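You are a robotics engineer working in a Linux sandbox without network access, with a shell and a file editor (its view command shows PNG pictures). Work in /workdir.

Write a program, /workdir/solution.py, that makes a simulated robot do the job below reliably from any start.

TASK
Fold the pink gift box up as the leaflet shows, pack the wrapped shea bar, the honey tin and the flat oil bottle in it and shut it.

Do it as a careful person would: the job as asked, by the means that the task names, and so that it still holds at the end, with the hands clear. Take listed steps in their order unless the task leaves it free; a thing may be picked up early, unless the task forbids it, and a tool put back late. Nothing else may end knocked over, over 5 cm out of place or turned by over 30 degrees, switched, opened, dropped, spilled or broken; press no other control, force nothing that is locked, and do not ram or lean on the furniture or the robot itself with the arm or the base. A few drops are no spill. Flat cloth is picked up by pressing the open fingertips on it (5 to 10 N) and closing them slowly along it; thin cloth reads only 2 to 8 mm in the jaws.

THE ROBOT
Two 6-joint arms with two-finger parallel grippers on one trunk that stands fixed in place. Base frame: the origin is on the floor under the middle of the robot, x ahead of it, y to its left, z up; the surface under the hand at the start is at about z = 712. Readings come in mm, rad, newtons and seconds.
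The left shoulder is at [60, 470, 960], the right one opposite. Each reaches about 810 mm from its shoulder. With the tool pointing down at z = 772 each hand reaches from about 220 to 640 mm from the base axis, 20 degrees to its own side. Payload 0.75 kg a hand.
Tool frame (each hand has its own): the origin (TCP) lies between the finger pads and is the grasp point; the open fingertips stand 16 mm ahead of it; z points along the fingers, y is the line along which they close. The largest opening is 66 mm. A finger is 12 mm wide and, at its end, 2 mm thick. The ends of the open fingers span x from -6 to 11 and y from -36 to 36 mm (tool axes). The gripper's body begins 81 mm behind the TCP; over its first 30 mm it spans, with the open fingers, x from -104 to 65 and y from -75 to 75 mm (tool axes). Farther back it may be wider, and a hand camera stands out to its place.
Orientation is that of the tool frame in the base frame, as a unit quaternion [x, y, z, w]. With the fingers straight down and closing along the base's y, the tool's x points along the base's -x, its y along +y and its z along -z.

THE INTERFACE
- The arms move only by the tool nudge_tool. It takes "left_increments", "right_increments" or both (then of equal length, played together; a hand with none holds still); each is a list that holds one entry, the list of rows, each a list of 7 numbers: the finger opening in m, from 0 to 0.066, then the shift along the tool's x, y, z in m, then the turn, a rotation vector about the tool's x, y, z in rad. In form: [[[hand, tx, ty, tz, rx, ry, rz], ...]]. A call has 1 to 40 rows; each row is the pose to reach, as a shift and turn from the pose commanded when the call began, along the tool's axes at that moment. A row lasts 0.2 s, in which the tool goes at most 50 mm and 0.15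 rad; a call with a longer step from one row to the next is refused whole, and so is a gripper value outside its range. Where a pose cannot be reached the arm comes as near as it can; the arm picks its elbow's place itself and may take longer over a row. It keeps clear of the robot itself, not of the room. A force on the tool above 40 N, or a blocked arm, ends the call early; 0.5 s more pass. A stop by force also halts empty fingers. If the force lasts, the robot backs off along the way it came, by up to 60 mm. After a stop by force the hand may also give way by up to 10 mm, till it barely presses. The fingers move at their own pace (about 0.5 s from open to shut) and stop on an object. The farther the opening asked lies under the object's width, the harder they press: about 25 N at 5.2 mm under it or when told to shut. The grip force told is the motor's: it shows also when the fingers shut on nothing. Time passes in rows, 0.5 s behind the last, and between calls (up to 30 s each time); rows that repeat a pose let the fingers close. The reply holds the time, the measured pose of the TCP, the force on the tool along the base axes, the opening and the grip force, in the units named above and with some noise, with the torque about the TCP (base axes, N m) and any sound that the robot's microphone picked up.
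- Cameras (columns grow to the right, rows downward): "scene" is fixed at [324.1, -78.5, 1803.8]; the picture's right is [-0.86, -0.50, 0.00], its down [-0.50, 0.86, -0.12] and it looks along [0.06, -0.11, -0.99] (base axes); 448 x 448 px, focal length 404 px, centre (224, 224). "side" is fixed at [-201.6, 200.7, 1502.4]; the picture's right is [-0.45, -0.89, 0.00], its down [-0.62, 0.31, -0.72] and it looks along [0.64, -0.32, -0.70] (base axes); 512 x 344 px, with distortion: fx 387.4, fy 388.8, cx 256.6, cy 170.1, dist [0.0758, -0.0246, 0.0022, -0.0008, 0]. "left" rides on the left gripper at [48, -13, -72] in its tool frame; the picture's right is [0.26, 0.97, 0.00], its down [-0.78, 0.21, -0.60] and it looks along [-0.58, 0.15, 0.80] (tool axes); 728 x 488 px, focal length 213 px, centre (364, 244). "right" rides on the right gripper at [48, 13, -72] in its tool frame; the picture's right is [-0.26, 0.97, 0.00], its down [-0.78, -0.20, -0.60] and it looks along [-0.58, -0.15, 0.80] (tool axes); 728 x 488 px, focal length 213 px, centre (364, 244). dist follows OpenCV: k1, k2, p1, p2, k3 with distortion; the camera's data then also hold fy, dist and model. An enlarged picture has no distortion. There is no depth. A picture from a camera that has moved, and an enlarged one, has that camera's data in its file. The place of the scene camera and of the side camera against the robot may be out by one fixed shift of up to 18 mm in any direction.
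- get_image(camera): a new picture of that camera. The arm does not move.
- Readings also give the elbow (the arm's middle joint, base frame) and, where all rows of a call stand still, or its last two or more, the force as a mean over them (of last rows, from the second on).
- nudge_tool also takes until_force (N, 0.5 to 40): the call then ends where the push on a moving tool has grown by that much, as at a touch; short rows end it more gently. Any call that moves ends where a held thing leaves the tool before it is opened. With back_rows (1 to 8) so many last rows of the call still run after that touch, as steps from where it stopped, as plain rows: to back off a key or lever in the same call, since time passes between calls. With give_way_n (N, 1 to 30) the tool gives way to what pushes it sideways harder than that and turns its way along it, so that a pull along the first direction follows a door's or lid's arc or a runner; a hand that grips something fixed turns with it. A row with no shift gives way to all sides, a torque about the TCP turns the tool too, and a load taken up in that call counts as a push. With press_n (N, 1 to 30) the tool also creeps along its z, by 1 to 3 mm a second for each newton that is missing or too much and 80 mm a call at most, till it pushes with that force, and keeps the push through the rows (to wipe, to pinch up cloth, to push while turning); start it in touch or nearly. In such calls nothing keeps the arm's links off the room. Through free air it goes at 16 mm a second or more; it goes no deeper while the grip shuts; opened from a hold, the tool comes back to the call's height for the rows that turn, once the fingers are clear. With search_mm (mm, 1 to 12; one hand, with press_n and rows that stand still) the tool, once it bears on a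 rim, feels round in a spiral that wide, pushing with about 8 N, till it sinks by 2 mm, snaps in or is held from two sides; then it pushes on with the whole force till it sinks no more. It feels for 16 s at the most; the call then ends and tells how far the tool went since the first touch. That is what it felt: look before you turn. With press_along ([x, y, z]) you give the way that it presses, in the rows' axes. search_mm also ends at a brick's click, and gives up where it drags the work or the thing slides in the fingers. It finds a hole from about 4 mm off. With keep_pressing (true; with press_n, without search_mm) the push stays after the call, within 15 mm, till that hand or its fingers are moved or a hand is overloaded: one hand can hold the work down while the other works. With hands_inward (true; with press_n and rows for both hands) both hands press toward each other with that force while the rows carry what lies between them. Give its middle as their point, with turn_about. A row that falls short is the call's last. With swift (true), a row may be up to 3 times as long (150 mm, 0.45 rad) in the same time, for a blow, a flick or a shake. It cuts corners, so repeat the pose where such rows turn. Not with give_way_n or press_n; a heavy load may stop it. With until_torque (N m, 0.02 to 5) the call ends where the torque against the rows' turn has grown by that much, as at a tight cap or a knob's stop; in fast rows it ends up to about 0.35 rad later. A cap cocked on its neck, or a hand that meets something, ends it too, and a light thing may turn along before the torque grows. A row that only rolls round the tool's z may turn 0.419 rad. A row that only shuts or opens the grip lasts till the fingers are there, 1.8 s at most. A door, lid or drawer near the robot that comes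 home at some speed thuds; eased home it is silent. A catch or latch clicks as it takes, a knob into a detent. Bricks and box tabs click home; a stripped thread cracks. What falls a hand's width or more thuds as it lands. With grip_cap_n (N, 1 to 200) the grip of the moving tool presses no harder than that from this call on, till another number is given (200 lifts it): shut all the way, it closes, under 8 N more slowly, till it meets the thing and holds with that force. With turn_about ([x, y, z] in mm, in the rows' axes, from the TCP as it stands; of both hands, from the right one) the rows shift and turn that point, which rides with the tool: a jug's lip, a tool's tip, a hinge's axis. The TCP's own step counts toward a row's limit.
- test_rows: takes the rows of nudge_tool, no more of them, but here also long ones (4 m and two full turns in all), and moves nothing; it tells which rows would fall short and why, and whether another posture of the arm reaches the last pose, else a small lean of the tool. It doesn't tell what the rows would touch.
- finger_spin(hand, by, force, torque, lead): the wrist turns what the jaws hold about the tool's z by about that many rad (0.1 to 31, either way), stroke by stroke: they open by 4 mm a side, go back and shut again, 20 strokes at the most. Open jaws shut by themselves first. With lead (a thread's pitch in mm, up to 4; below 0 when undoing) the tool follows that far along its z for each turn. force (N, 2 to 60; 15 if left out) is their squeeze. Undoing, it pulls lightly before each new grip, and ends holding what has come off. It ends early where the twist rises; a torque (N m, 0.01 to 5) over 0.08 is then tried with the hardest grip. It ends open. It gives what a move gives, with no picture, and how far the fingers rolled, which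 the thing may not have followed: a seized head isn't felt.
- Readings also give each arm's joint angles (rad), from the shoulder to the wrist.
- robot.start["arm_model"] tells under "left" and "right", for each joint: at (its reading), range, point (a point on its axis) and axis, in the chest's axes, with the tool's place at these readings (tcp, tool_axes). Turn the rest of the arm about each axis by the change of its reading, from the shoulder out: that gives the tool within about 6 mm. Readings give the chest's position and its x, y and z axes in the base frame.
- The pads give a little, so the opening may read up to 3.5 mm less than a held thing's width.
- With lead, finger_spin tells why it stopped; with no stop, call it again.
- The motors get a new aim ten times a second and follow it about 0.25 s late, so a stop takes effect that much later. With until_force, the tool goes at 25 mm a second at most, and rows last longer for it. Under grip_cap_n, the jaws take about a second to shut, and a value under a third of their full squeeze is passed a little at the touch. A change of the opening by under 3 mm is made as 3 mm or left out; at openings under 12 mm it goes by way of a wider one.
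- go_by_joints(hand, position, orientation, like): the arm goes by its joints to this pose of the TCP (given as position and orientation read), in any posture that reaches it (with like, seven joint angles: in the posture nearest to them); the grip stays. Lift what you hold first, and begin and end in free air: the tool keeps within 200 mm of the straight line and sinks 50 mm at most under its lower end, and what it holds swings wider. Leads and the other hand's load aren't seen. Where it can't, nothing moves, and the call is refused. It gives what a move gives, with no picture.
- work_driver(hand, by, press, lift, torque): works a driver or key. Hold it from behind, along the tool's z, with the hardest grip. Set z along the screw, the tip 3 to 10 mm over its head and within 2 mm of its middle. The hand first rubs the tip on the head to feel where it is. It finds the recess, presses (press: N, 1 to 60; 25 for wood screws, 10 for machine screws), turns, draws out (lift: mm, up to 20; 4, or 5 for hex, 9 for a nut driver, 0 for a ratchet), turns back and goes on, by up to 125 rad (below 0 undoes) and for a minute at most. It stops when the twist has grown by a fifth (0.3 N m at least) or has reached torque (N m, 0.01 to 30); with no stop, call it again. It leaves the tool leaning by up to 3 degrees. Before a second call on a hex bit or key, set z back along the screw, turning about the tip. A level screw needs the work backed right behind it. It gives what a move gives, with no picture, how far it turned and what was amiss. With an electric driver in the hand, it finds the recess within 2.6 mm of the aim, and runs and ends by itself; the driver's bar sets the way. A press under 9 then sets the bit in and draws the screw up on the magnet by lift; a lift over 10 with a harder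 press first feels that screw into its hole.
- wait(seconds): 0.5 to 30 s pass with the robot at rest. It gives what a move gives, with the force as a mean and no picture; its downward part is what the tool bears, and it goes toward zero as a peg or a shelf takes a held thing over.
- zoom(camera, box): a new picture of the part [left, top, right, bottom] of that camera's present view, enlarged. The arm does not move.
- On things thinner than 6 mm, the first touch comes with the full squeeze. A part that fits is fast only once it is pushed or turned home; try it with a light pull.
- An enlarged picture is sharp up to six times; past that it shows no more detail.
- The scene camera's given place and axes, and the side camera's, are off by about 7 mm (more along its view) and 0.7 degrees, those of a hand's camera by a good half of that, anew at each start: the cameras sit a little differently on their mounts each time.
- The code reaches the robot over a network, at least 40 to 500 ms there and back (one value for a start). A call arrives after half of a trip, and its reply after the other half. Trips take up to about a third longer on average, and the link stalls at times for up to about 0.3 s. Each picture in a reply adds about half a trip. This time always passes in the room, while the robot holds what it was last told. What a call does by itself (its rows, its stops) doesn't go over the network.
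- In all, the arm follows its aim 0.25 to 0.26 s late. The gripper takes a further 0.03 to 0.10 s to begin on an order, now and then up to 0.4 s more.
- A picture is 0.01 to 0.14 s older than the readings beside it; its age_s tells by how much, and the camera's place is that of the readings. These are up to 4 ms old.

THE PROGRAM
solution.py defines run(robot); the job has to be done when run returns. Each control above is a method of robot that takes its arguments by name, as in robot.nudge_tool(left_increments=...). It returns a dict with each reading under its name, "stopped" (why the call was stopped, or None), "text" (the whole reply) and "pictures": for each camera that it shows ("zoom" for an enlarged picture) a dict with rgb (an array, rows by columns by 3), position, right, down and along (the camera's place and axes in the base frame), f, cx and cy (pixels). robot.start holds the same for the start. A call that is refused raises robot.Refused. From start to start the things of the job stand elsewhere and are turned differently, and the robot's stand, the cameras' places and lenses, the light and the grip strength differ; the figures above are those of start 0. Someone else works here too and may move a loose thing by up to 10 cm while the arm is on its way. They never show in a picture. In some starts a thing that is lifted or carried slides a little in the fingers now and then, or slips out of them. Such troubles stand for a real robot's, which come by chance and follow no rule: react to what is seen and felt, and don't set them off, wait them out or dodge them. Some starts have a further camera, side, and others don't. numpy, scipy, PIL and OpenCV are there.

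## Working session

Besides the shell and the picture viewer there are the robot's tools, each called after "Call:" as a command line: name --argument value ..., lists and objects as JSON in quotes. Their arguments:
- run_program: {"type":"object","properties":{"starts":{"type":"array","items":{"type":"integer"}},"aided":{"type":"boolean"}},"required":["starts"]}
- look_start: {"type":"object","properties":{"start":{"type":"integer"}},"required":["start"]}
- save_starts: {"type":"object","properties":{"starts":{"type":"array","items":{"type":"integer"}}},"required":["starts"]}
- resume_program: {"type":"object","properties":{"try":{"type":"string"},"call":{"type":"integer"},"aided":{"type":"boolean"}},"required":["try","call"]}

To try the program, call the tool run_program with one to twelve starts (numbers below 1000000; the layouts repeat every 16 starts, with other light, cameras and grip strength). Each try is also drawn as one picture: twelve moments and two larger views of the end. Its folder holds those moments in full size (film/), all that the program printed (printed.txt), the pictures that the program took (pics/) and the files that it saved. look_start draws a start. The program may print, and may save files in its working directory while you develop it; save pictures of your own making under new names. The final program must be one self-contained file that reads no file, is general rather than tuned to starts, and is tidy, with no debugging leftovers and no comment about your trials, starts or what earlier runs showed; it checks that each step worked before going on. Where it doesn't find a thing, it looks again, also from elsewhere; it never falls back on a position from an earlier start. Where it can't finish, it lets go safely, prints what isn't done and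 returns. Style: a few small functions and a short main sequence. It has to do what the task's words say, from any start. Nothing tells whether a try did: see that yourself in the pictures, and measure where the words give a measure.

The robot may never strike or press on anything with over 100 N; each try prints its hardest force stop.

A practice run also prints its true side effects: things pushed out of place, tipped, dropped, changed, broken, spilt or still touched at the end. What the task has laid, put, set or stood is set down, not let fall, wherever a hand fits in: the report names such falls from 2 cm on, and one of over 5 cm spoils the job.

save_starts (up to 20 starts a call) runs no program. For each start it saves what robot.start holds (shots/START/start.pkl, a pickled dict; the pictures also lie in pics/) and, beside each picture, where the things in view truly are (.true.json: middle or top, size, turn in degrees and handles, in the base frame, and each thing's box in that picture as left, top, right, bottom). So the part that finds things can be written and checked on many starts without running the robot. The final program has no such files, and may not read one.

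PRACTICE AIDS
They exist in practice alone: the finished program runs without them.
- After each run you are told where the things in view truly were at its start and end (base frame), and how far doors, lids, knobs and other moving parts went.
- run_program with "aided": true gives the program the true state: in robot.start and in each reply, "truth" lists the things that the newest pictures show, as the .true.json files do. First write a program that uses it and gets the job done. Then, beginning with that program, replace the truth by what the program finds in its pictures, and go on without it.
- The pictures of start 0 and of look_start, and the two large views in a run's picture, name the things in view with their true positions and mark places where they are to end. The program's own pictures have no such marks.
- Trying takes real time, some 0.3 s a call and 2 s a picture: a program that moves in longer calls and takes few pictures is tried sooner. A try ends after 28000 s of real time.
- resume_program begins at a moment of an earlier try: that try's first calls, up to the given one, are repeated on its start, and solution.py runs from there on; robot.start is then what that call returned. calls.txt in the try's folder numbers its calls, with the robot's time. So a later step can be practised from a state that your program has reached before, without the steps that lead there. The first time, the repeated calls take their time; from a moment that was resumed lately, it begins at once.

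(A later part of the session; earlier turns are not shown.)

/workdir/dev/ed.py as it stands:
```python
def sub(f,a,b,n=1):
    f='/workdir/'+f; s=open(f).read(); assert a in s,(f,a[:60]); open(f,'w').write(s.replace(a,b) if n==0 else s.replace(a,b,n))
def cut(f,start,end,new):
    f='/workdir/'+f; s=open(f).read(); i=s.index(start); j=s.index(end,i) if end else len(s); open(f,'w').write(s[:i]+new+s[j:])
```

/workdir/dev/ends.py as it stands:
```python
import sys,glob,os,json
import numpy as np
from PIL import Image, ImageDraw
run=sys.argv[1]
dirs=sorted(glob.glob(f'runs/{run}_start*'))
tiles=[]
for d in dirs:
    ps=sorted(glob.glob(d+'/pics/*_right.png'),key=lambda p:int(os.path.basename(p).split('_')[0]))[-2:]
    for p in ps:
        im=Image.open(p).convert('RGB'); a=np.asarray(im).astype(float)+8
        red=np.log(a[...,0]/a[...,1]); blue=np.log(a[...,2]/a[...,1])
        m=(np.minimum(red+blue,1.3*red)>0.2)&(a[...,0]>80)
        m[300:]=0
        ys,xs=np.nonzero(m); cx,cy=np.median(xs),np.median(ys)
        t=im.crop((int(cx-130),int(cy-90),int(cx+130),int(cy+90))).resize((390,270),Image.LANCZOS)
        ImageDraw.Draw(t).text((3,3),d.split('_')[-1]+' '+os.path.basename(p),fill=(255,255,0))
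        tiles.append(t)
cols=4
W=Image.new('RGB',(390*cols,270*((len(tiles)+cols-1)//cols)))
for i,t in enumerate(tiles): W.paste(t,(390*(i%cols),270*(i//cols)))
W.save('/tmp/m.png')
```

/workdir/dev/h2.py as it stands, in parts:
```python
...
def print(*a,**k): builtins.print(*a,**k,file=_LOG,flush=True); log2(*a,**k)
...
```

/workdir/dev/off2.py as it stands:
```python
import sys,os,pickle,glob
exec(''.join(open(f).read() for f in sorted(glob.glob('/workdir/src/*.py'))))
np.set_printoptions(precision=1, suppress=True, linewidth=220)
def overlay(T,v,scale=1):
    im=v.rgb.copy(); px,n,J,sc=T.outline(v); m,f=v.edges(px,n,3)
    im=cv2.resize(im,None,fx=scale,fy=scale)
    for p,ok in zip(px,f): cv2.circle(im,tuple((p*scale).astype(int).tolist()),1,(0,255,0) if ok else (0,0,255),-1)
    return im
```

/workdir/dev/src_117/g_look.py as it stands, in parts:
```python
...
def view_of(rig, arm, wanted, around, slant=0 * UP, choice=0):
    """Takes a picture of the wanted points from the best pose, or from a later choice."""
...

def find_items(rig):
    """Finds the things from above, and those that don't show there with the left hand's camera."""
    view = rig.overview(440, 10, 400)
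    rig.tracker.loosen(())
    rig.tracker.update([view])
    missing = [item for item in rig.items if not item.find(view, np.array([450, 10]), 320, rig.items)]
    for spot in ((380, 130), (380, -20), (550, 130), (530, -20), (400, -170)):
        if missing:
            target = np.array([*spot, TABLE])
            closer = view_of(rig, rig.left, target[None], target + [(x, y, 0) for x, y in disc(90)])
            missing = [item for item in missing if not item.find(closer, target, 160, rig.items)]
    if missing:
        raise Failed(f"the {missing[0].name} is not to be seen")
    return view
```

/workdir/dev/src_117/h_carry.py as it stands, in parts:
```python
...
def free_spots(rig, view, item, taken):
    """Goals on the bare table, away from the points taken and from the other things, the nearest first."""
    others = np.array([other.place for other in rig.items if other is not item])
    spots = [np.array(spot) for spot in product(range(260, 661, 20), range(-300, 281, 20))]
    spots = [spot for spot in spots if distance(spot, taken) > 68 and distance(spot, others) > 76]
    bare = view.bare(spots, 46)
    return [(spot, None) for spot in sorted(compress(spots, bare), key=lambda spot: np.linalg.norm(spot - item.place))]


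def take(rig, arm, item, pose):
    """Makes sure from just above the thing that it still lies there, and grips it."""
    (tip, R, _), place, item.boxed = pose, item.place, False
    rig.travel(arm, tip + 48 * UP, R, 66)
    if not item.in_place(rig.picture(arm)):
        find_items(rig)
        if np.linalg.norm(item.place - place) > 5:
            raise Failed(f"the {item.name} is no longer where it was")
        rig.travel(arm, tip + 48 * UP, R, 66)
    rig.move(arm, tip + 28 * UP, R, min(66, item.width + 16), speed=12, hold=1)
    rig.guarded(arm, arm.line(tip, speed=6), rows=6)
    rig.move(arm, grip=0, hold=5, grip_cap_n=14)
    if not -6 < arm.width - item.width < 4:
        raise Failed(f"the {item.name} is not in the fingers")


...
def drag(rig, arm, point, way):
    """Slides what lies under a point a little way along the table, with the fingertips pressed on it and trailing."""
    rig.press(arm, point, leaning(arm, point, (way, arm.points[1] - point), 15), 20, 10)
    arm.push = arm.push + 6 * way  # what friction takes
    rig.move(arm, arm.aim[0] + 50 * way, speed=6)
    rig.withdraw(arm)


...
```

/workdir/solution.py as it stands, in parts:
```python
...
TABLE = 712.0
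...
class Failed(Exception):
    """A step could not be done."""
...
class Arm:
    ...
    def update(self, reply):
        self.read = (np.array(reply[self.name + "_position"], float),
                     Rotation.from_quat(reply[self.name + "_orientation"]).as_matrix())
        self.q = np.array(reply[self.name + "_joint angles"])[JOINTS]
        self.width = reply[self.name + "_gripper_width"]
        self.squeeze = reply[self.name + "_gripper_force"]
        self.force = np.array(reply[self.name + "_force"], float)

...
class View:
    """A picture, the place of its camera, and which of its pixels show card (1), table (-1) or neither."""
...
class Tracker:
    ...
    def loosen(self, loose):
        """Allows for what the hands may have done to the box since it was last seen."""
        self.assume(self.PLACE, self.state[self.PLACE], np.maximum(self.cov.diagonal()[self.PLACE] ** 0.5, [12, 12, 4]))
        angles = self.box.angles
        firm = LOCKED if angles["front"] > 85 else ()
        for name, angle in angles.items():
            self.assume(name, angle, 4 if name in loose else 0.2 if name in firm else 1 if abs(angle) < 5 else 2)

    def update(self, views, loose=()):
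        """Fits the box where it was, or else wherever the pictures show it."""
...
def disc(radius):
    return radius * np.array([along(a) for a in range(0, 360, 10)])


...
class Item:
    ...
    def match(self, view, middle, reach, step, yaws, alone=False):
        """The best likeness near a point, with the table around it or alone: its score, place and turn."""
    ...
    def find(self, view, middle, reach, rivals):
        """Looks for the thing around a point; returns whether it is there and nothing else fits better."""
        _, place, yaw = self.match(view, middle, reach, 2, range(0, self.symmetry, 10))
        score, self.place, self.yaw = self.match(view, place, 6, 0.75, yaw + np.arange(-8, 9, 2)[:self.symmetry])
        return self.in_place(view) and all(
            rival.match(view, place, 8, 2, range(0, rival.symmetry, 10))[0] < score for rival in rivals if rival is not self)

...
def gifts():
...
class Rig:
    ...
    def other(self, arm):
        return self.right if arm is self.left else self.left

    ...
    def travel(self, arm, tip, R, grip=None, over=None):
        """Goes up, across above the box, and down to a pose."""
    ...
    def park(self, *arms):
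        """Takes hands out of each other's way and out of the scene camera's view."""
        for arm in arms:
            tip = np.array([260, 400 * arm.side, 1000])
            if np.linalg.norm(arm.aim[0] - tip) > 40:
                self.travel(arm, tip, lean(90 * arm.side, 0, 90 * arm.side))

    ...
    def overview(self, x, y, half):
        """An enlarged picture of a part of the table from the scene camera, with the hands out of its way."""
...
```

View /tmp/m.png

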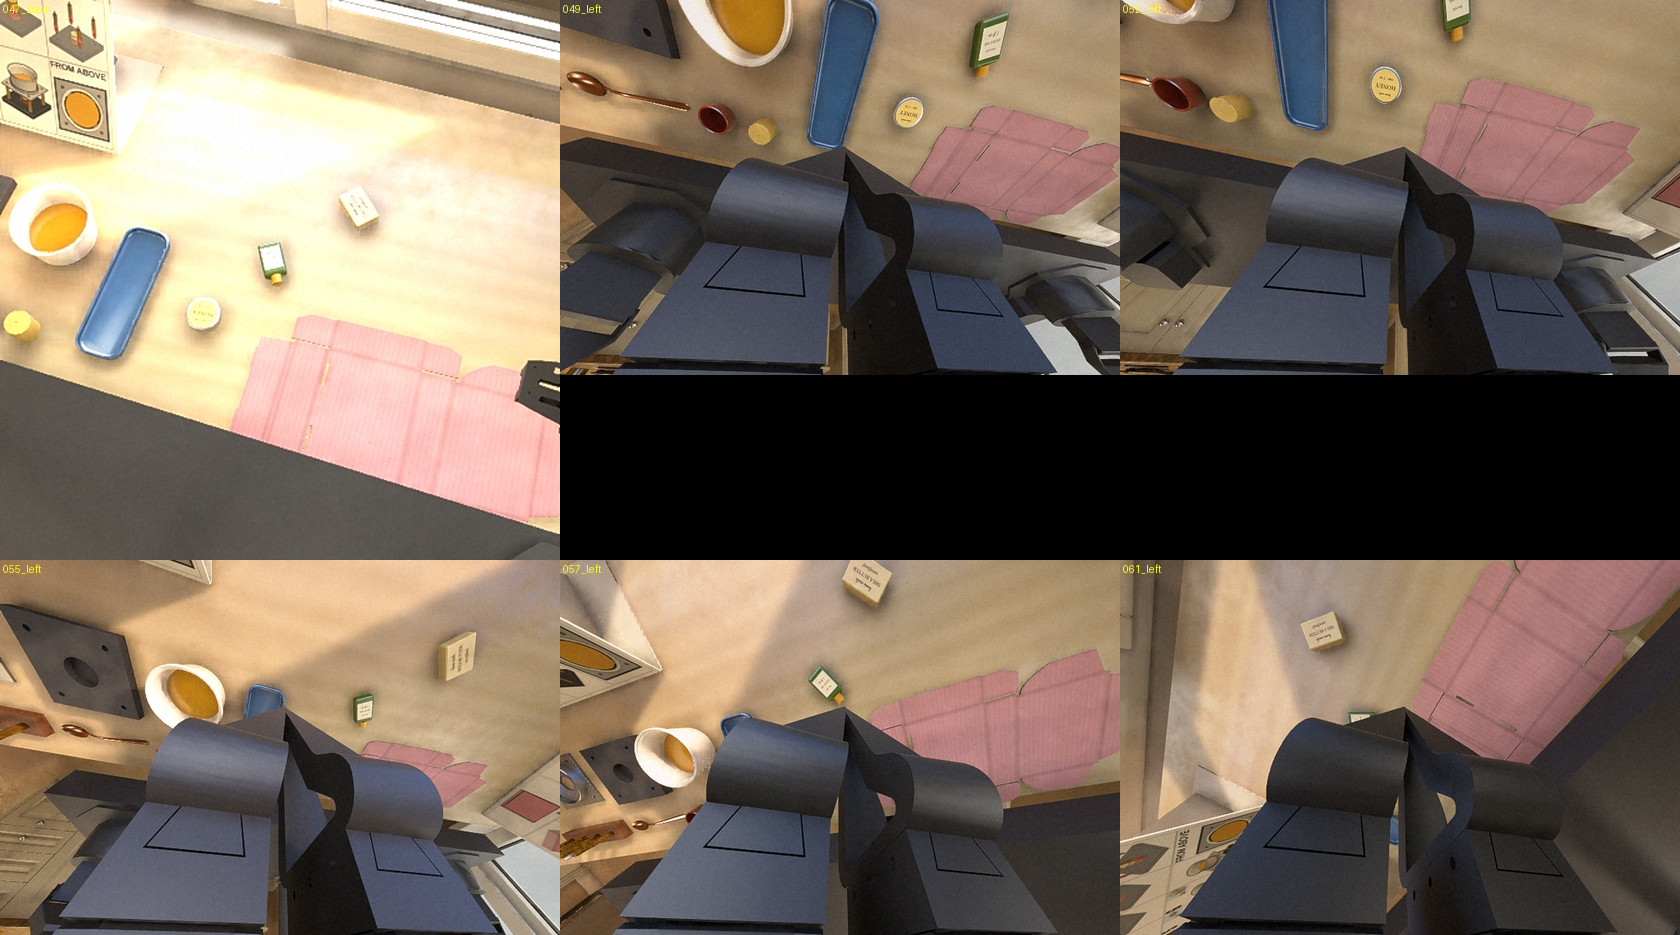

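```bash
cd /workdir; cat > /tmp/t.py <<'E'
import json,sys,numpy as np,cv2
from PIL import Image
exec(open('/workdir/solution.py').read())
def load(p):
    j=json.load(open(p+'.json')); j['rgb']=np.array(Image.open(p+'.png').convert('RGB'))
    if 'f' not in j: print(j.keys())
    return View(j)
P='runs/118_start144/pics/'
items=gifts(); bar=items[2]
for name,mid,reach in (('047_zoom',(450,10),320),('055_left',(550,130),160),('057_left',(530,-20),160),('061_left',(400,-170),160),('061_left',(530,-100),160),('055_left',(550,-50),160)):
    v=load(P+name)
    for it in [bar]:
        s,pl,yaw=it.match(v,np.array(mid),reach,2,range(0,it.symmetry,10))
        s2,p2,y2=it.match(v,pl,6,0.75,yaw+np.arange(-8,9,2))
        al=it.match(v,p2,7,1,y2+np.array([-4,0,4]),alone=True)[0]
        t=it.match(v,np.array([585,-80]),40,2,range(0,180,10))
        ta=it.match(v,np.array([585,-80]),40,2,range(0,180,10),alone=True)
        print(name,'best %.2f'%s,pl,yaw,'fine %.2f'%s2,'alone %.2f'%al,'rivals',[round(r.match(v,pl,8,2,range(0,r.symmetry,10))[0],2) for r in items if r is not it],'| at truth %.2f'%t[0],t[1:],'alone %.2f'%ta[0],ta[1:])
E
python3 /tmp/t.py; ls shots | wc -l; ls dev/relook.py dev/overs.py; sed -n 1,40p dev/overs.py
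```

```text
047_zoom best 0.44 [212 276] 0 fine 0.45 alone 0.34 rivals [0.27, 0.12] | at truth 0.41 (array([591, -68]), 140) alone 0.38 (array([591, -68]), 140)
055_left best 0.45 [638  10] 10 fine 0.46 alone 0.35 rivals [0.22, 0.14] | at truth 0.70 (array([563, -72]), 130) alone 0.62 (array([563, -72]), 130)
057_left best 0.47 [586 -94] 150 fine 0.48 alone 0.36 rivals [0.25, 0.18] | at truth 0.47 (array([587, -92]), 150) alone 0.33 (array([587, -94]), 150)
061_left best 0.49 [ 262 -184] 170 fine 0.52 alone 0.28 rivals [0.21, 0.18] | at truth 0.62 (array([ 601, -100]), 130) alone 0.60 (array([ 601, -100]), 130)
061_left best 0.62 [ 600 -100] 130 fine 0.63 alone 0.64 rivals [0.23, 0.21] | at truth 0.62 (array([ 601, -100]), 130) alone 0.60 (array([ 601, -100]), 130)
055_left best 0.70 [562 -74] 130 fine 0.72 alone 0.70 rivals [0.18, 0.25] | at truth 0.70 (array([563, -72]), 130) alone 0.62 (array([563, -72]), 130)
16
dev/overs.py
dev/relook.py
# collects the overviews of find_items() from full runs -> /tmp/overs.pkl
import pickle,sys,glob,re,json,os; sys.path.insert(0,'/tmp')
from sol import *
from PIL import Image
out=[]
for run in sorted(glob.glob('/workdir/runs/078_*')+glob.glob('/workdir/runs/082_*')+sys.argv[1:]):
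    calls=[l.split() for l in open(run+'/calls.txt') if l[0].isdigit()]
    pn=[int(c[0]) for c in calls if c[-1] in('get_image','zoom')]
    pics=sorted(glob.glob(run+'/pics/*.png'),key=lambda f:int(os.path.basename(f).split('_')[0]))
    pics=[p for p in pics if not os.path.basename(p).startswith('000_')]
    st={}
    f=open(run+'/states.pkl','rb')
    try:
        while True: d=pickle.load(f); st[d['D']['n']]=d
    except EOFError: pass
    for l in open(run+'/log.txt'):
        m=re.match(r'(\d+) (?:\d+s )?find_items',l)
        if not m: continue
        n=int(m[1]); i=next(i for i,c in enumerate(pn) if c>n); later=[k for k in st if k>=pn[i]]
        if not later: continue
        d=st[min(later)]; j=json.load(open(pics[i][:-3]+'json')); j['rgb']=np.array(Image.open(pics[i]).convert('RGB'))
        v=View(j); v.place(d['state'][-6:] if run.split('/')[-1]>'08' else np.zeros(6))
        out.append(dict(run=os.path.basename(run),n=n,pic=pics[i],rgb=v.rgb,position=v.position,axes=v.axes,f=v.f,centre=v.centre,true=[d['D']['seen'].get(it.name) for it in gifts()]))
pickle.dump(out,open('/tmp/overs.pkl','wb')); print(len(out))
```

```bash
cd /workdir; python3 - <<'E'
import sys; sys.path.insert(0,'dev')
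from ed import sub,cut
cut('src/g_look.py','def find_items(rig):',None,'''def find_items(rig):
    """Finds the things from above, and those that don't show there with the hands' cameras."""
    middle, last = np.array([450, 10]), {item: item.place for item in rig.items}
    view = rig.overview(440, 10, 400)
    rig.tracker.loosen(())
    rig.tracker.update([view])
    missing = [item for item in rig.items if not item.find(view, middle, 320, rig.items)]
    spots = [last[item] for item in missing if last[item] is not None]
    spots += [(400, 130), (550, 130), (380, -20), (560, 0), (570, -140), (400, -170), (280, 100), (620, 200)]
    for _ in range(12):
        if missing and spots:
            target = np.array([*spots.pop(0), TABLE])
            arm = rig.left if target[1] > -60 else rig.right
            rig.park(rig.other(arm))
            closer = view_of(rig, arm, target[None], target + [(x, y, 0) for x, y in disc(90)])
            missing = [item for item in missing if not item.find(closer, target, 130, rig.items)]
            spots[:0] = [item.place for item in missing if item.find(closer, middle, 320, rig.items)]  # seen farther off
    rig.park(*rig.arms)
    if missing:
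        raise Failed(f"the {missing[0].name} is not to be seen")
    return view
''')
sub('src/h_carry.py','''    (tip, R, _), place, item.boxed = pose, item.place, False
    rig.travel(''','''    (tip, R, _), place, item.boxed = pose, item.place, False
    rig.park(rig.other(arm))
    rig.travel(''')
sub('src/h_carry.py','''- item.place))
        drag(rig, arm, np.r_[item.place''','''- item.place))
        rig.park(rig.other(arm))
        drag(rig, arm, np.r_[item.place''')
E
cat src/*.py > solution.py
cat > /tmp/t.py <<'E'
import json,sys,numpy as np,cv2,glob,time
from PIL import Image
exec(open('/workdir/solution.py').read())
def load(p):
    j=json.load(open(p[:-4]+'.json')); j['rgb']=np.array(Image.open(p).convert('RGB'))
    return View(j)
items=gifts()
T={'118_start144':[(344,89),(454,18),(585,-80)],'118_start145':[(327,35),(465,92),(492,-30)],'118_start146':[(280,159),(364,183),(518,186)],'118_start147':[(335,146),(488,104),(573,36)],'118_start148':[(249,153),(379,171),(581,112)],
'117_start141':[(468,29),(499,124),(593,91)],'117_start142':[(291,159),(553,188),(595,45)],'117_start143':[(274,125),(470,131),(586,116)],'117_start140':[(326,203),(518,197),(629,103)]}
for run,tr in T.items():
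    ps=sorted(glob.glob(f'runs/{run}/pics/0[0-6]?_left.png')+glob.glob(f'runs/{run}/pics/0[0-4]?_right.png'))
    ps=[p for p in ps if run.endswith('144') or int(p.split('/')[-1][:3])<42]
    good=bad=0; t0=time.time()
    for p in ps:
        v=load(p)
        for it,t in zip(items,tr):
            if it.find(v,np.array([450,10]),320,items):
                if np.linalg.norm(it.place-t)<45: good+=1
                else: bad+=1; print('  FALSE',p,it.name,it.place,t)
    print(run,len(ps),good,bad,'%.2fs each'%((time.time()-t0)/len(ps)/3))
E
python3 /tmp/t.py
```

```text
  FALSE runs/118_start144/pics/014_left.png honey tin [398.  83.] (344, 89)
118_start144 19 14 1 0.60s each
118_start145 10 7 0 0.58s each
118_start146 12 11 0 0.63s each
118_start147 12 9 0 0.55s each
118_start148 12 8 0 0.57s each
  FALSE runs/117_start141/pics/032_right.png honey tin [188.   -98.75] (468, 29)
117_start141 13 9 1 0.55s each
117_start142 13 13 0 0.53s each
  FALSE runs/117_start143/pics/017_left.png flat oil bottle [428.75 110.75] (470, 131)
117_start143 11 8 1 0.46s each
  FALSE runs/117_start140/pics/033_right.png flat oil bottle [561.25 223.25] (518, 197)
  FALSE runs/117_start140/pics/033_right.png wrapped shea bar [684. 126.] (629, 103)
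117_start140 11 4 2 0.53s each
```

```bash
cd /workdir && ls src && cat dev/b2.sh && diff <(cat src/*.py) dev/solution_118.py
```

```text
a_head.py
b_arm.py
c_box.py
d_sight.py
e_items.py
f_rig.py
g_look.py
h_carry.py
i_fold.py
z_main.py
#!/bin/sh
# build solution.py from src, the harness and the arguments of go()
cd /workdir; cat src/*.py dev/h2.py > solution.py; echo "def run(robot): go(robot,$1)" >> solution.py; python3 -m py_compile solution.py
934,935c934
<     """Finds the things from above, and those that don't show there with the hands' cameras."""
<     middle, last = np.array([450, 10]), {item: item.place for item in rig.items}
---
>     """Finds the things from above, and those that don't show there with the left hand's camera."""
939,950c938,943
<     missing = [item for item in rig.items if not item.find(view, middle, 320, rig.items)]
<     spots = [last[item] for item in missing if last[item] is not None]
<     spots += [(400, 130), (550, 130), (380, -20), (560, 0), (570, -140), (400, -170), (280, 100), (620, 200)]
<     for _ in range(12):
<         if missing and spots:
<             target = np.array([*spots.pop(0), TABLE])
<             arm = rig.left if target[1] > -60 else rig.right
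<             rig.park(rig.other(arm))
<             closer = view_of(rig, arm, target[None], target + [(x, y, 0) for x, y in disc(90)])
<             missing = [item for item in missing if not item.find(closer, target, 130, rig.items)]
<             spots[:0] = [item.place for item in missing if item.find(closer, middle, 320, rig.items)]  # seen farther off
<     rig.park(*rig.arms)
---
>     missing = [item for item in rig.items if not item.find(view, np.array([450, 10]), 320, rig.items)]
>     for spot in ((380, 130), (380, -20), (550, 130), (530, -20), (400, -170)):
>         if missing:
>             target = np.array([*spot, TABLE])
>             closer = view_of(rig, rig.left, target[None], target + [(x, y, 0) for x, y in disc(90)])
>             missing = [item for item in missing if not item.find(closer, target, 160, rig.items)]
1030d1022
<     rig.park(rig.other(arm))
1103d1094
<         rig.park(rig.other(arm))
```

```bash
cd /workdir && ls runs | tail -15 && python3 dev/ends.py 118; ls -la /tmp/m.png
```

```text
112_start137
113_start137
114_start137
115_start137
116_start137
117_start139
117_start140
117_start141
117_start142
117_start143
118_start144
118_start145
118_start146
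118_start147
118_start148
-rw-r--r-- 1 agent agent 1287703 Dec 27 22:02 /tmp/m.png
```

View /tmp/m.png

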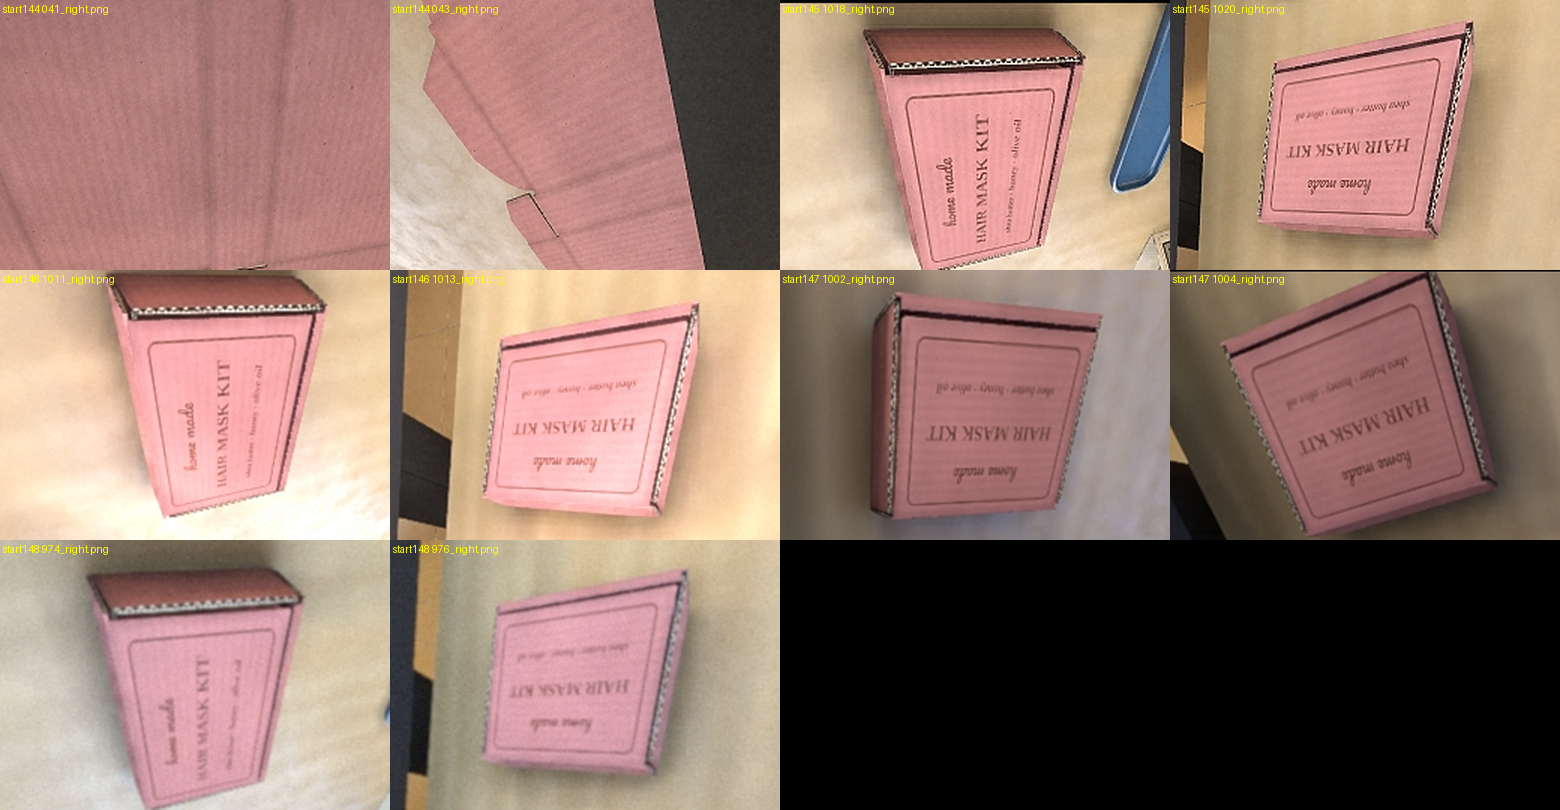

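```bash
cd /workdir && cat src/z_main.py && sed -n 920,1125p solution.py
```

```text
# ---- The job ---------------------------------------------------------------------------------------------------------

STEPS = [(calibrate, "finding the blank"), (clear_the_way, "making room for the blank"),
         (fetch_blank, "bringing the blank within reach"), (fold_sides, "raising the sides"),
         (fold_ears, "turning the ears in"), (lock_front, "locking the front wall"),
         (raise_back, "raising the back wall"), (crease_lid, "bending the lid's wings and flap in"),
         (restore_back, "raising the back wall again"), (pack, "packing the gifts"), (shut_lid, "shutting the lid")]


def attempt(rig, step, what):
    """Does a step, letting go and beginning it anew if it fails; returns whether it got done."""
    for _ in range(6):
        try:
            step(rig)
            return True
        except (Failed, rig.robot.Refused, ValueError) as trouble:
            print(f"Trouble {what}: {trouble}")
            rig.let_go()
    return False


def run(robot):
    rig = Rig(robot)
    for done, (step, what) in enumerate(STEPS):
        if not attempt(rig, step, what):
            print("Not done: " + ", ".join(what for _, what in STEPS[done:]))
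            return
    rig.park(*rig.arms)
    print("The box is folded, packed and shut.")
        for far, swing, tilt, roll in ((380, 0, 20, 90), (300, 35, 35, 180), (300, -35, 35, 270), (330, 0, 25, 0),
                                       (260, -20, 15, 225), (260, 20, 15, 45), (340, 0, 30, 315), (340, 0, 25, 135)):
            target = rig.box.at(0, 60) + [0, 60 * arm.side, 0]
            poses = [outlook(arm, target, far, swing, tilt + more, roll) for more in (0, 10, 20)]
            poses = [pose for pose in poses if arm.room([pose]) > 0.1]
            if poses and seen < 6:
                rig.travel(arm, *poses[0])
                seen += rig.tracker.update([rig.picture(arm)])
        if seen < 3:
            raise Failed(f"the {arm.name} camera does not show the blank")
        rig.park(arm)


def find_items(rig):
    """Finds the things from above, and those that don't show there with the hands' cameras."""
    middle, last = np.array([450, 10]), {item: item.place for item in rig.items}
    view = rig.overview(440, 10, 400)
    rig.tracker.loosen(())
    rig.tracker.update([view])
    missing = [item for item in rig.items if not item.find(view, middle, 320, rig.items)]
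    spots = [last[item] for item in missing if last[item] is not None]
    spots += [(400, 130), (550, 130), (380, -20), (560, 0), (570, -140), (400, -170), (280, 100), (620, 200)]
    for _ in range(12):
        if missing and spots:
            target = np.array([*spots.pop(0), TABLE])
            arm = rig.left if target[1] > -60 else rig.right
            rig.park(rig.other(arm))
            closer = view_of(rig, arm, target[None], target + [(x, y, 0) for x, y in disc(90)])
            missing = [item for item in missing if not item.find(closer, target, 130, rig.items)]
            spots[:0] = [item.place for item in missing if item.find(closer, middle, 320, rig.items)]  # seen farther off
    rig.park(*rig.arms)
    if missing:
        raise Failed(f"the {missing[0].name} is not to be seen")
    return view


# ---- Carrying --------------------------------------------------------------------------------------------------------

def grip_pose(place, yaw, tilt, sideways, grip):
    """Fingers on both sides of a thing on the table, tilted about the line along which they close."""
    R = spin(UP, yaw) @ spin([0, 1, 0], sideways) @ spin([1, 0, 0], tilt) @ axes(-UP, np.array([1, 0, 0]))
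    return np.r_[place, TABLE + 13 + 0.3 * abs(sideways)] + 6 * R[:, 2], R, grip


def clearance(pose, points):
    """How far fingers and hand keep from the points, and the hand from low things on the table."""
    tip, R, grip = pose
    x, y, z = ((points - tip) @ R).T
    fingers = np.max([z, abs(y) - grip / 2 - 2 + 0.4 * z, x - 8, 0.36 * z - x - 9], axis=0)
    body = np.max([z + 78, abs(y) - 75, x - 62, -x - 107], axis=0)
    return min(fingers.min(), body.min(), (tip + (BODY - TIP) @ R.T)[:, 2].min() - TABLE - 22)


def obstacles(rig, item):
    """Points on the box and on the other things to pack."""
    tops = [rim(other.footprint())[:, :3] + (TABLE + 20) * UP for other in rig.items if other is not item]
    return np.vstack([rig.box.rims(), *tops])


def best_grip(arm, item, place, yaw, tilt, sideways, points):
    """A pose within reach and clear of the points that holds the thing there, at any turn if none is given."""
    yaws = [yaw] if yaw is not None and item.symmetry > 1 else azimuth(arm.points[1][:2] - place) + np.arange(0, 180, 30)
    for side in sorted({0, sideways, -sideways}, key=abs):
        poses = [grip_pose(place, y + flip, tilt, side, item.width + 7) for y in yaws for flip in (0, 180)]
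        poses = [pose for pose in poses if arm.stretch(pose) < 1 and clearance(pose, points) > -1]
        merits = [min(arm.room([pose, (pose[0] + 60 * UP, *pose[1:])]), 0.3, 0.1 + clearance(pose, points) / 50)
                  for pose in poses]
        if max(merits, default=0) > 0.04:
            return poses[np.argmax(merits)]
    return None


def plan_move(rig, item, goals):
    """The arm and its poses at both ends for moving a thing to the first goal (place, turn) that the least tilt reaches."""
    points = obstacles(rig, item)
    tilts = sorted(product((0, 10, -10, 20, -20, 28, -28, 36, -36, 44), (0, 8)), key=lambda t: abs(t[0]) + 3 * t[1])
    for tilt, arm in product(tilts, rig.arms):
        pick = best_grip(arm, item, item.place, item.yaw, *tilt, points)
        for goal in goals if pick else ():
            put = best_grip(arm, item, *goal, *tilt, points)
            if put:
                return arm, pick, put
    return None


def sweep(box):
    """Points that the box covers on its way to the workplace, and where a finger comes at its front."""
    raised = Box(*SIDE_PLACE.origin[:2], SIDE_PLACE.yaw, {**box.angles, **dict.fromkeys(SIDES, 80)})
    boxes = [box.towards(SIDE_PLACE, share) for share in np.linspace(0, 1, 16)]
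    boxes += [raised.towards(WORKPLACE, share) for share in (0.5, 1)]
    return np.vstack([b.cover() for b in boxes] + [WORKPLACE.at(x, -200)[:2] for x in (-54, 0)])


def distance(a, b):
    """The least distance between two sets of points."""
    return np.linalg.norm(np.atleast_2d(a)[:, None] - b, axis=2).min()


def free_spots(rig, view, item, taken):
    """Goals on the bare table, away from the points taken and from the other things, the nearest first."""
    others = np.array([other.place for other in rig.items if other is not item])
    spots = [np.array(spot) for spot in product(range(260, 661, 20), range(-300, 281, 20))]
    spots = [spot for spot in spots if distance(spot, taken) > 68 and distance(spot, others) > 76]
    bare = view.bare(spots, 46)
    return [(spot, None) for spot in sorted(compress(spots, bare), key=lambda spot: np.linalg.norm(spot - item.place))]


def take(rig, arm, item, pose):
    """Makes sure from just above the thing that it still lies there, and grips it."""
    (tip, R, _), place, item.boxed = pose, item.place, False
    rig.park(rig.other(arm))
    rig.travel(arm, tip + 48 * UP, R, 66)
    if not item.in_place(rig.picture(arm)):
        find_items(rig)
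        if np.linalg.norm(item.place - place) > 5:
            raise Failed(f"the {item.name} is no longer where it was")
        rig.travel(arm, tip + 48 * UP, R, 66)
    rig.move(arm, tip + 28 * UP, R, min(66, item.width + 16), speed=12, hold=1)
    rig.guarded(arm, arm.line(tip, speed=6), rows=6)
    rig.move(arm, grip=0, hold=5, grip_cap_n=14)
    if not -6 < arm.width - item.width < 4:
        raise Failed(f"the {item.name} is not in the fingers")


def hugging(path, points):
    """A path lifted just enough for the hand and what it holds to pass over the points."""
    def passes(tip, R, grip):
        under = points[np.linalg.norm((points - tip)[:, :2], axis=1) < 52, 2]
        return under.max(initial=TABLE) < tip[2] - 18 and clearance((tip, R, grip), points) > 0

    lifts = [next((z for z in range(0, 200, 5) if passes(tip + z * UP, R, grip)), 200) for tip, R, grip in path]
    steps = abs(np.arange(len(path))[:, None] - np.arange(len(path)))
    return [(tip + z * UP, R, grip) for z, (tip, R, grip) in zip((lifts - 12 * np.maximum(steps - 1, 0)).max(1), path)]


def set_down(rig, arm, item, pose):
    """Carries the thing low to its goal and lets go once it stands."""
    tip, R, grip = pose
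    start, end = (np.r_[point[:2], TABLE + 30] for point in (arm.aim[0], tip))
    path = hugging([(start, *arm.aim[1:])] + arm.across(start, end, R, 0, speed=18), obstacles(rig, item))
    arm.push = 0 * UP
    rig.play({arm: arm.line(path[0][0], speed=7) + path + path[-1:]})
    if abs(arm.width - item.width) > 7:
        raise Failed(f"the {item.name} has slipped from the fingers")
    item.boxed = (abs(rig.box.local(tip[:2])) < 80).all()
    tip = tip + item.boxed * CARD * UP
    rig.guarded(arm, arm.line(tip + 7 * UP, speed=8))
    if rig.touch(arm, tip, R, 0)[2] > 12:
        raise Stopped(f"the {item.name} has met something")
    arm.push = 0 * UP
    rig.move(arm, grip=grip, hold=3)
    rig.move(arm, arm.aim[0] + 30 * UP, speed=8)


def leaning(arm, point, ways, least):
    """The least lean from the given one on, towards the first side that allows it, at which the arm reaches a point."""
    poses = [lean(azimuth(way), tilt, roll) for way in ways for tilt in range(least, 46, 5) for roll in (180, 0)]
    return max(poses, key=lambda R: min(0.06, arm.room([(point + 40 * UP, R, 66), (point, R, 66)])))


def drag(rig, arm, point, way):
    """Slides what lies under a point a little way along the table, with the fingertips pressed on it and trailing."""
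    rig.press(arm, point, leaning(arm, point, (way, arm.points[1] - point), 15), 20, 10)
    arm.push = arm.push + 6 * way  # what friction takes
    rig.move(arm, arm.aim[0] + 50 * way, speed=6)
    rig.withdraw(arm)


def relocate(rig, view, item, goals):
    """Moves a thing to one of the goals or, where no grip reaches both, first to a handier place."""
    move = plan_move(rig, item, goals)
    if not move:
        spots = free_spots(rig, view, item, np.vstack([rig.box.cover(), item.place]))
        move = plan_move(rig, item, sorted(spots, key=lambda goal: np.linalg.norm(goal[0] - [400, 60]))[:60])
    if move:
        arm, pick, put = move
        take(rig, arm, item, pick)
        try:
            set_down(rig, arm, item, put)
        except Stopped:
            set_down(rig, arm, item, pick)
    else:
        arm = min(rig.arms, key=lambda arm: np.linalg.norm(arm.points[1][:2] - item.place))
        rig.park(rig.other(arm))
        drag(rig, arm, np.r_[item.place, TABLE + 19], unit(np.r_[arm.points[1][:2] - item.place, 0]))


def clear_the_way(rig):
    """Sets aside the things that lie where the blank has to go."""
    for _ in range(8):
        view = find_items(rig)
        taken = sweep(rig.box)
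        in_the_way = [item for item in rig.items if distance(rim(item.footprint())[:, :2], taken) < 22]
        if not in_the_way:
            return
        relocate(rig, view, in_the_way[0], free_spots(rig, view, in_the_way[0], taken))
    raise Failed(f"the {in_the_way[0].name} stays in the way")


# ---- Folding ---------------------------------------------------------------------------------------------------------

def hold(rig, arm, y, least=15, grip=66):
    """Pins the box to the table on its middle line, the wrist leaning out of the other hand's way."""
    point = rig.box.at(0, y, CARD)
    rig.press(arm, point, leaning(arm, point, [rig.box.way(0, -arm.side)], least), grip, 15)
```

Call:
run_program --starts '[144]' --aided true

```text
start 144: the program ran to its end; ended at 604 s after 175 calls; force stops 0; side effects: none; picture: runs/119_start144/film.png
truly, at the start (base frame, mm): pink gift box middle [268.0, -178.0, 713.0], turned -177.0 degrees; wrapped shea bar middle [585.0, -80.0, 722.0], turned 46.0 degrees; pink gift box inside top [268.0, -179.0, 715.0], turned -177.0 degrees; honey tin middle [344.0, 89.0, 722.0], turned 95.0 degrees; flat oil bottle middle [454.0, 18.0, 721.0], turned 121.0 degrees; blue dish middle [346.0, 220.0, 719.0], turned 0.0 degrees; pink gift box left front ear middle [374.0, -75.0, 713.0], turned to -0.0 degrees (shut 90.0, open 0.0); pink gift box inner wall middle [261.0, -28.0, 713.0], turned to 0.0 degrees (shut 90.0, open 0.0); pink gift box left side middle [379.0, -172.0, 713.0], turned to 0.0 degrees (shut 90.0, open 0.0); pink gift box left back ear middle [383.0, -268.0, 713.0], turned to 0.0 degrees (shut 90.0, open 0.0); pink gift box wall top middle [262.0, -55.0, 713.0], turned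 to -0.0 degrees (shut 90.0, open 0.0); pink gift box back wall middle [273.0, -273.0, 713.0], turned to -0.0 degrees (shut 90.0, open 0.0); pink gift box front wall middle [264.0, -82.0, 713.0], turned to -0.0 degrees (shut 90.0, open 0.0); pink gift box left lid wing middle [377.0, -362.0, 713.0], turned to 0.0 degrees (shut 90.0, open 0.0); pink gift box lid middle [277.0, -364.0, 713.0], turned to -0.0 degrees (shut 90.0, open 0.0); white bowl middle [406.0, 350.0, 744.0], turned 0.0 degrees
truly, at the end (base frame, mm): pink gift box middle [268.0, -178.0, 713.0], turned -177.0 degrees; wrapped shea bar middle [585.0, -80.0, 722.0], turned 46.0 degrees; pink gift box inside top [268.0, -179.0, 715.0], turned -177.0 degrees; honey tin middle [504.0, 178.0, 722.0], turned -125.0 degrees; flat oil bottle middle [454.0, 18.0, 721.0], turned 121.0 degrees; beeswax candle middle [246.0, 335.0, 732.0], turned 0.0 degrees; red candle cup middle [246.0, 415.0, 727.0], turned 0.0 degrees; white bowl middle [406.0, 350.0, 744.0], turned 0.0 degrees; pink gift box lid middle [277.0, -364.0, 713.0], turned to -0.0 degrees (shut 90.0, open 0.0); pink gift box lid flap middle [281.0, -450.0, 713.0], turned to 0.0 degrees (shut 90.0, open 0.0); copper spoon middle [246.0, 558.0, 720.0], turned 90.0 degrees; pink gift box right lid wing middle [177.0, -371.0, 713.0], turned to 0.0 degrees (shut 90.0, open 0.0); warmer base middle [396.0, 540.0, 722.0], turned -90.0 degrees; blue dish middle [346.0, 220.0, 719.0], turned 0.0 degrees; pink gift box left lid wing middle [377.0, -362.0, 713.0], turned to 0.0 degrees (shut 90.0, open 0.0); pink gift box back wall middle [273.0, -273.0, 713.0], turned to -0.0 degrees (shut 90.0, open 0.0)
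truly, parts that move: pink gift box left front ear turns from 90 (shut) to 0 (open) degrees: -0 at the start, -0 to -0 on the way, -0 at the end; pink gift box inner wall turns from 90 (shut) to 0 (open) degrees: 0 at the start, 0 to 0 on the way, 0 at the end; pink gift box left side turns from 90 (shut) to 0 (open) degrees: 0 at the start, 0 to 0 on the way, 0 at the end; pink gift box left back ear turns from 90 (shut) to 0 (open) degrees: 0 at the start, 0 to 0 on the way, 0 at the end; pink gift box wall top turns from 90 (shut) to 0 (open) degrees: -0 at the start, -0 to -0 on the way, -0 at the end; pink gift box back wall turns from 90 (shut) to 0 (open) degrees: -0 at the start, -0 to -0 on the way, -0 at the end; pink gift box front wall turns from 90 (shut) to 0 (open) degrees: -0 at the start, -0 to -0 on the way, -0 at the end; pink gift box left lid wing turns from 90 (shut) to 0 (open) degrees: 0 at the start, 0 to 0 on the way, 0 at the end
Trouble making room for the blank: the honey tin is not in the fingers
Trouble making room for the blank: the honey tin is not in the fingers
Trouble making room for the blank: the honey tin is not in the fingers
Trouble making room for the blank: the honey tin is not in the fingers
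Trouble making room for the blank: the honey tin is not in the fingers
Trouble making room for the blank: the honey tin is not in the fingers
Not done: making room for the blank, bringing the blank within reach, raising the sides, turning the ears in, locking the front wall, raising the back wall, bending the lid's wings and flap in, raising the back wall again, packing the gifts, shutting the lid
```

```bash
cd /workdir && cat runs/119_start144/calls.txt | cut -c1-170 | sed -n 1,120p; ls runs/119_start144/pics | head -80
```

```text
1 7.2 s nudge_tool
2 8.3 s go_by_joints
3 9.7 s nudge_tool
4 16.9 s nudge_tool
5 18.0 s go_by_joints
6 19.2 s nudge_tool
7 19.7 s zoom
8 24.7 s nudge_tool
9 25.1 s get_image
10 29.2 s nudge_tool
11 29.6 s get_image
12 38.8 s nudge_tool
13 39.2 s get_image
14 43.2 s nudge_tool
15 43.6 s get_image
16 48.6 s nudge_tool
17 49.1 s get_image
18 54.6 s nudge_tool
19 55.0 s get_image
20 61.0 s nudge_tool
21 69.4 s nudge_tool
22 69.8 s get_image
23 73.4 s nudge_tool
24 73.9 s get_image
25 79.5 s nudge_tool
26 80.0 s get_image
27 86.4 s nudge_tool
28 86.8 s get_image
29 93.7 s nudge_tool
30 94.0 s get_image
31 98.5 s nudge_tool
32 98.9 s get_image
33 104.3 s nudge_tool
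34 104.7 s zoom
35 109.5 s nudge_tool
36 109.8 s get_image
37 113.4 s nudge_tool
38 113.8 s get_image
39 118.1 s nudge_tool
40 121.9 s nudge_tool
41 122.3 s get_image
42 126.6 s nudge_tool
43 135.8 s nudge_tool
44 136.2 s get_image
45 137.8 s nudge_tool
46 139.8 s nudge_tool
47 142.4 s nudge_tool
48 151.5 s nudge_tool
49 152.5 s nudge_tool
50 154.0 s nudge_tool
51 155.1 s nudge_tool
52 156.6 s nudge_tool
53 158.3 s nudge_tool
54 160.0 s nudge_tool
55 164.0 s nudge_tool
56 164.4 s zoom
57 170.1 s nudge_tool
58 170.4 s get_image
59 174.7 s nudge_tool
60 184.2 s nudge_tool
61 184.7 s get_image
62 193.7 s nudge_tool
63 194.1 s zoom
64 199.9 s nudge_tool
65 200.2 s get_image
66 204.5 s nudge_tool
67 213.4 s nudge_tool
68 214.9 s nudge_tool
69 216.8 s nudge_tool
70 220.8 s nudge_tool
71 222.4 s nudge_tool
72 224.8 s nudge_tool
73 226.2 s nudge_tool
74 228.7 s nudge_tool
75 237.5 s nudge_tool
76 237.9 s zoom
77 243.7 s nudge_tool
78 244.2 s get_image
79 248.5 s nudge_tool
80 258.2 s nudge_tool
81 258.5 s get_image
82 267.7 s nudge_tool
83 268.0 s zoom
84 273.8 s nudge_tool
85 274.2 s get_image
86 278.3 s nudge_tool
87 287.1 s nudge_tool
88 288.6 s nudge_tool
89 290.5 s nudge_tool
90 294.7 s nudge_tool
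91 296.2 s nudge_tool
92 298.6 s nudge_tool
93 300.1 s nudge_tool
94 302.4 s nudge_tool
95 311.2 s nudge_tool
96 311.6 s zoom
97 317.2 s nudge_tool
98 317.6 s get_image
99 321.8 s nudge_tool
100 331.1 s nudge_tool
101 331.5 s get_image
102 340.5 s nudge_tool
103 340.9 s zoom
104 346.7 s nudge_tool
105 347.1 s get_image
106 351.4 s nudge_tool
107 360.2 s nudge_tool
108 361.7 s nudge_tool
109 363.6 s nudge_tool
110 367.7 s nudge_tool
111 369.2 s nudge_tool
112 371.5 s nudge_tool
113 373.2 s nudge_tool
114 375.5 s nudge_tool
115 384.3 s nudge_tool
116 384.7 s zoom
117 390.3 s nudge_tool
118 390.7 s get_image
119 394.9 s nudge_tool
120 404.4 s nudge_tool
000_left.json
000_left.png
000_right.json
000_right.png
000_scene.json
000_scene.png
000_side.json
000_side.png
009_zoom.json
009_zoom.png
012_left.json
012_left.png
014_left.json
014_left.png
017_left.json
017_left.png
019_left.json
019_left.png
022_left.json
022_left.png
025_left.json
025_left.png
030_right.json
030_right.png
032_right.json
032_right.png
035_right.json
035_right.png
038_right.json
038_right.png
041_right.json
041_right.png
043_right.json
043_right.png
047_zoom.json
047_zoom.png
049_left.json
049_left.png
052_left.json
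052_left.png
056_right.json
056_right.png
061_left.json
061_left.png
075_zoom.json
075_zoom.png
078_right.json
078_right.png
082_left.json
082_left.png
084_zoom.json
084_zoom.png
087_right.json
087_right.png
101_zoom.json
101_zoom.png
104_right.json
104_right.png
108_left.json
108_left.png
110_zoom.json
110_zoom.png
113_right.json
113_right.png
126_zoom.json
126_zoom.png
128_right.json
128_right.png
132_left.json
132_left.png
134_zoom.json
134_zoom.png
136_right.json
136_right.png
149_zoom.json
149_zoom.png
151_right.json
151_right.png
155_left.json
155_left.png
```

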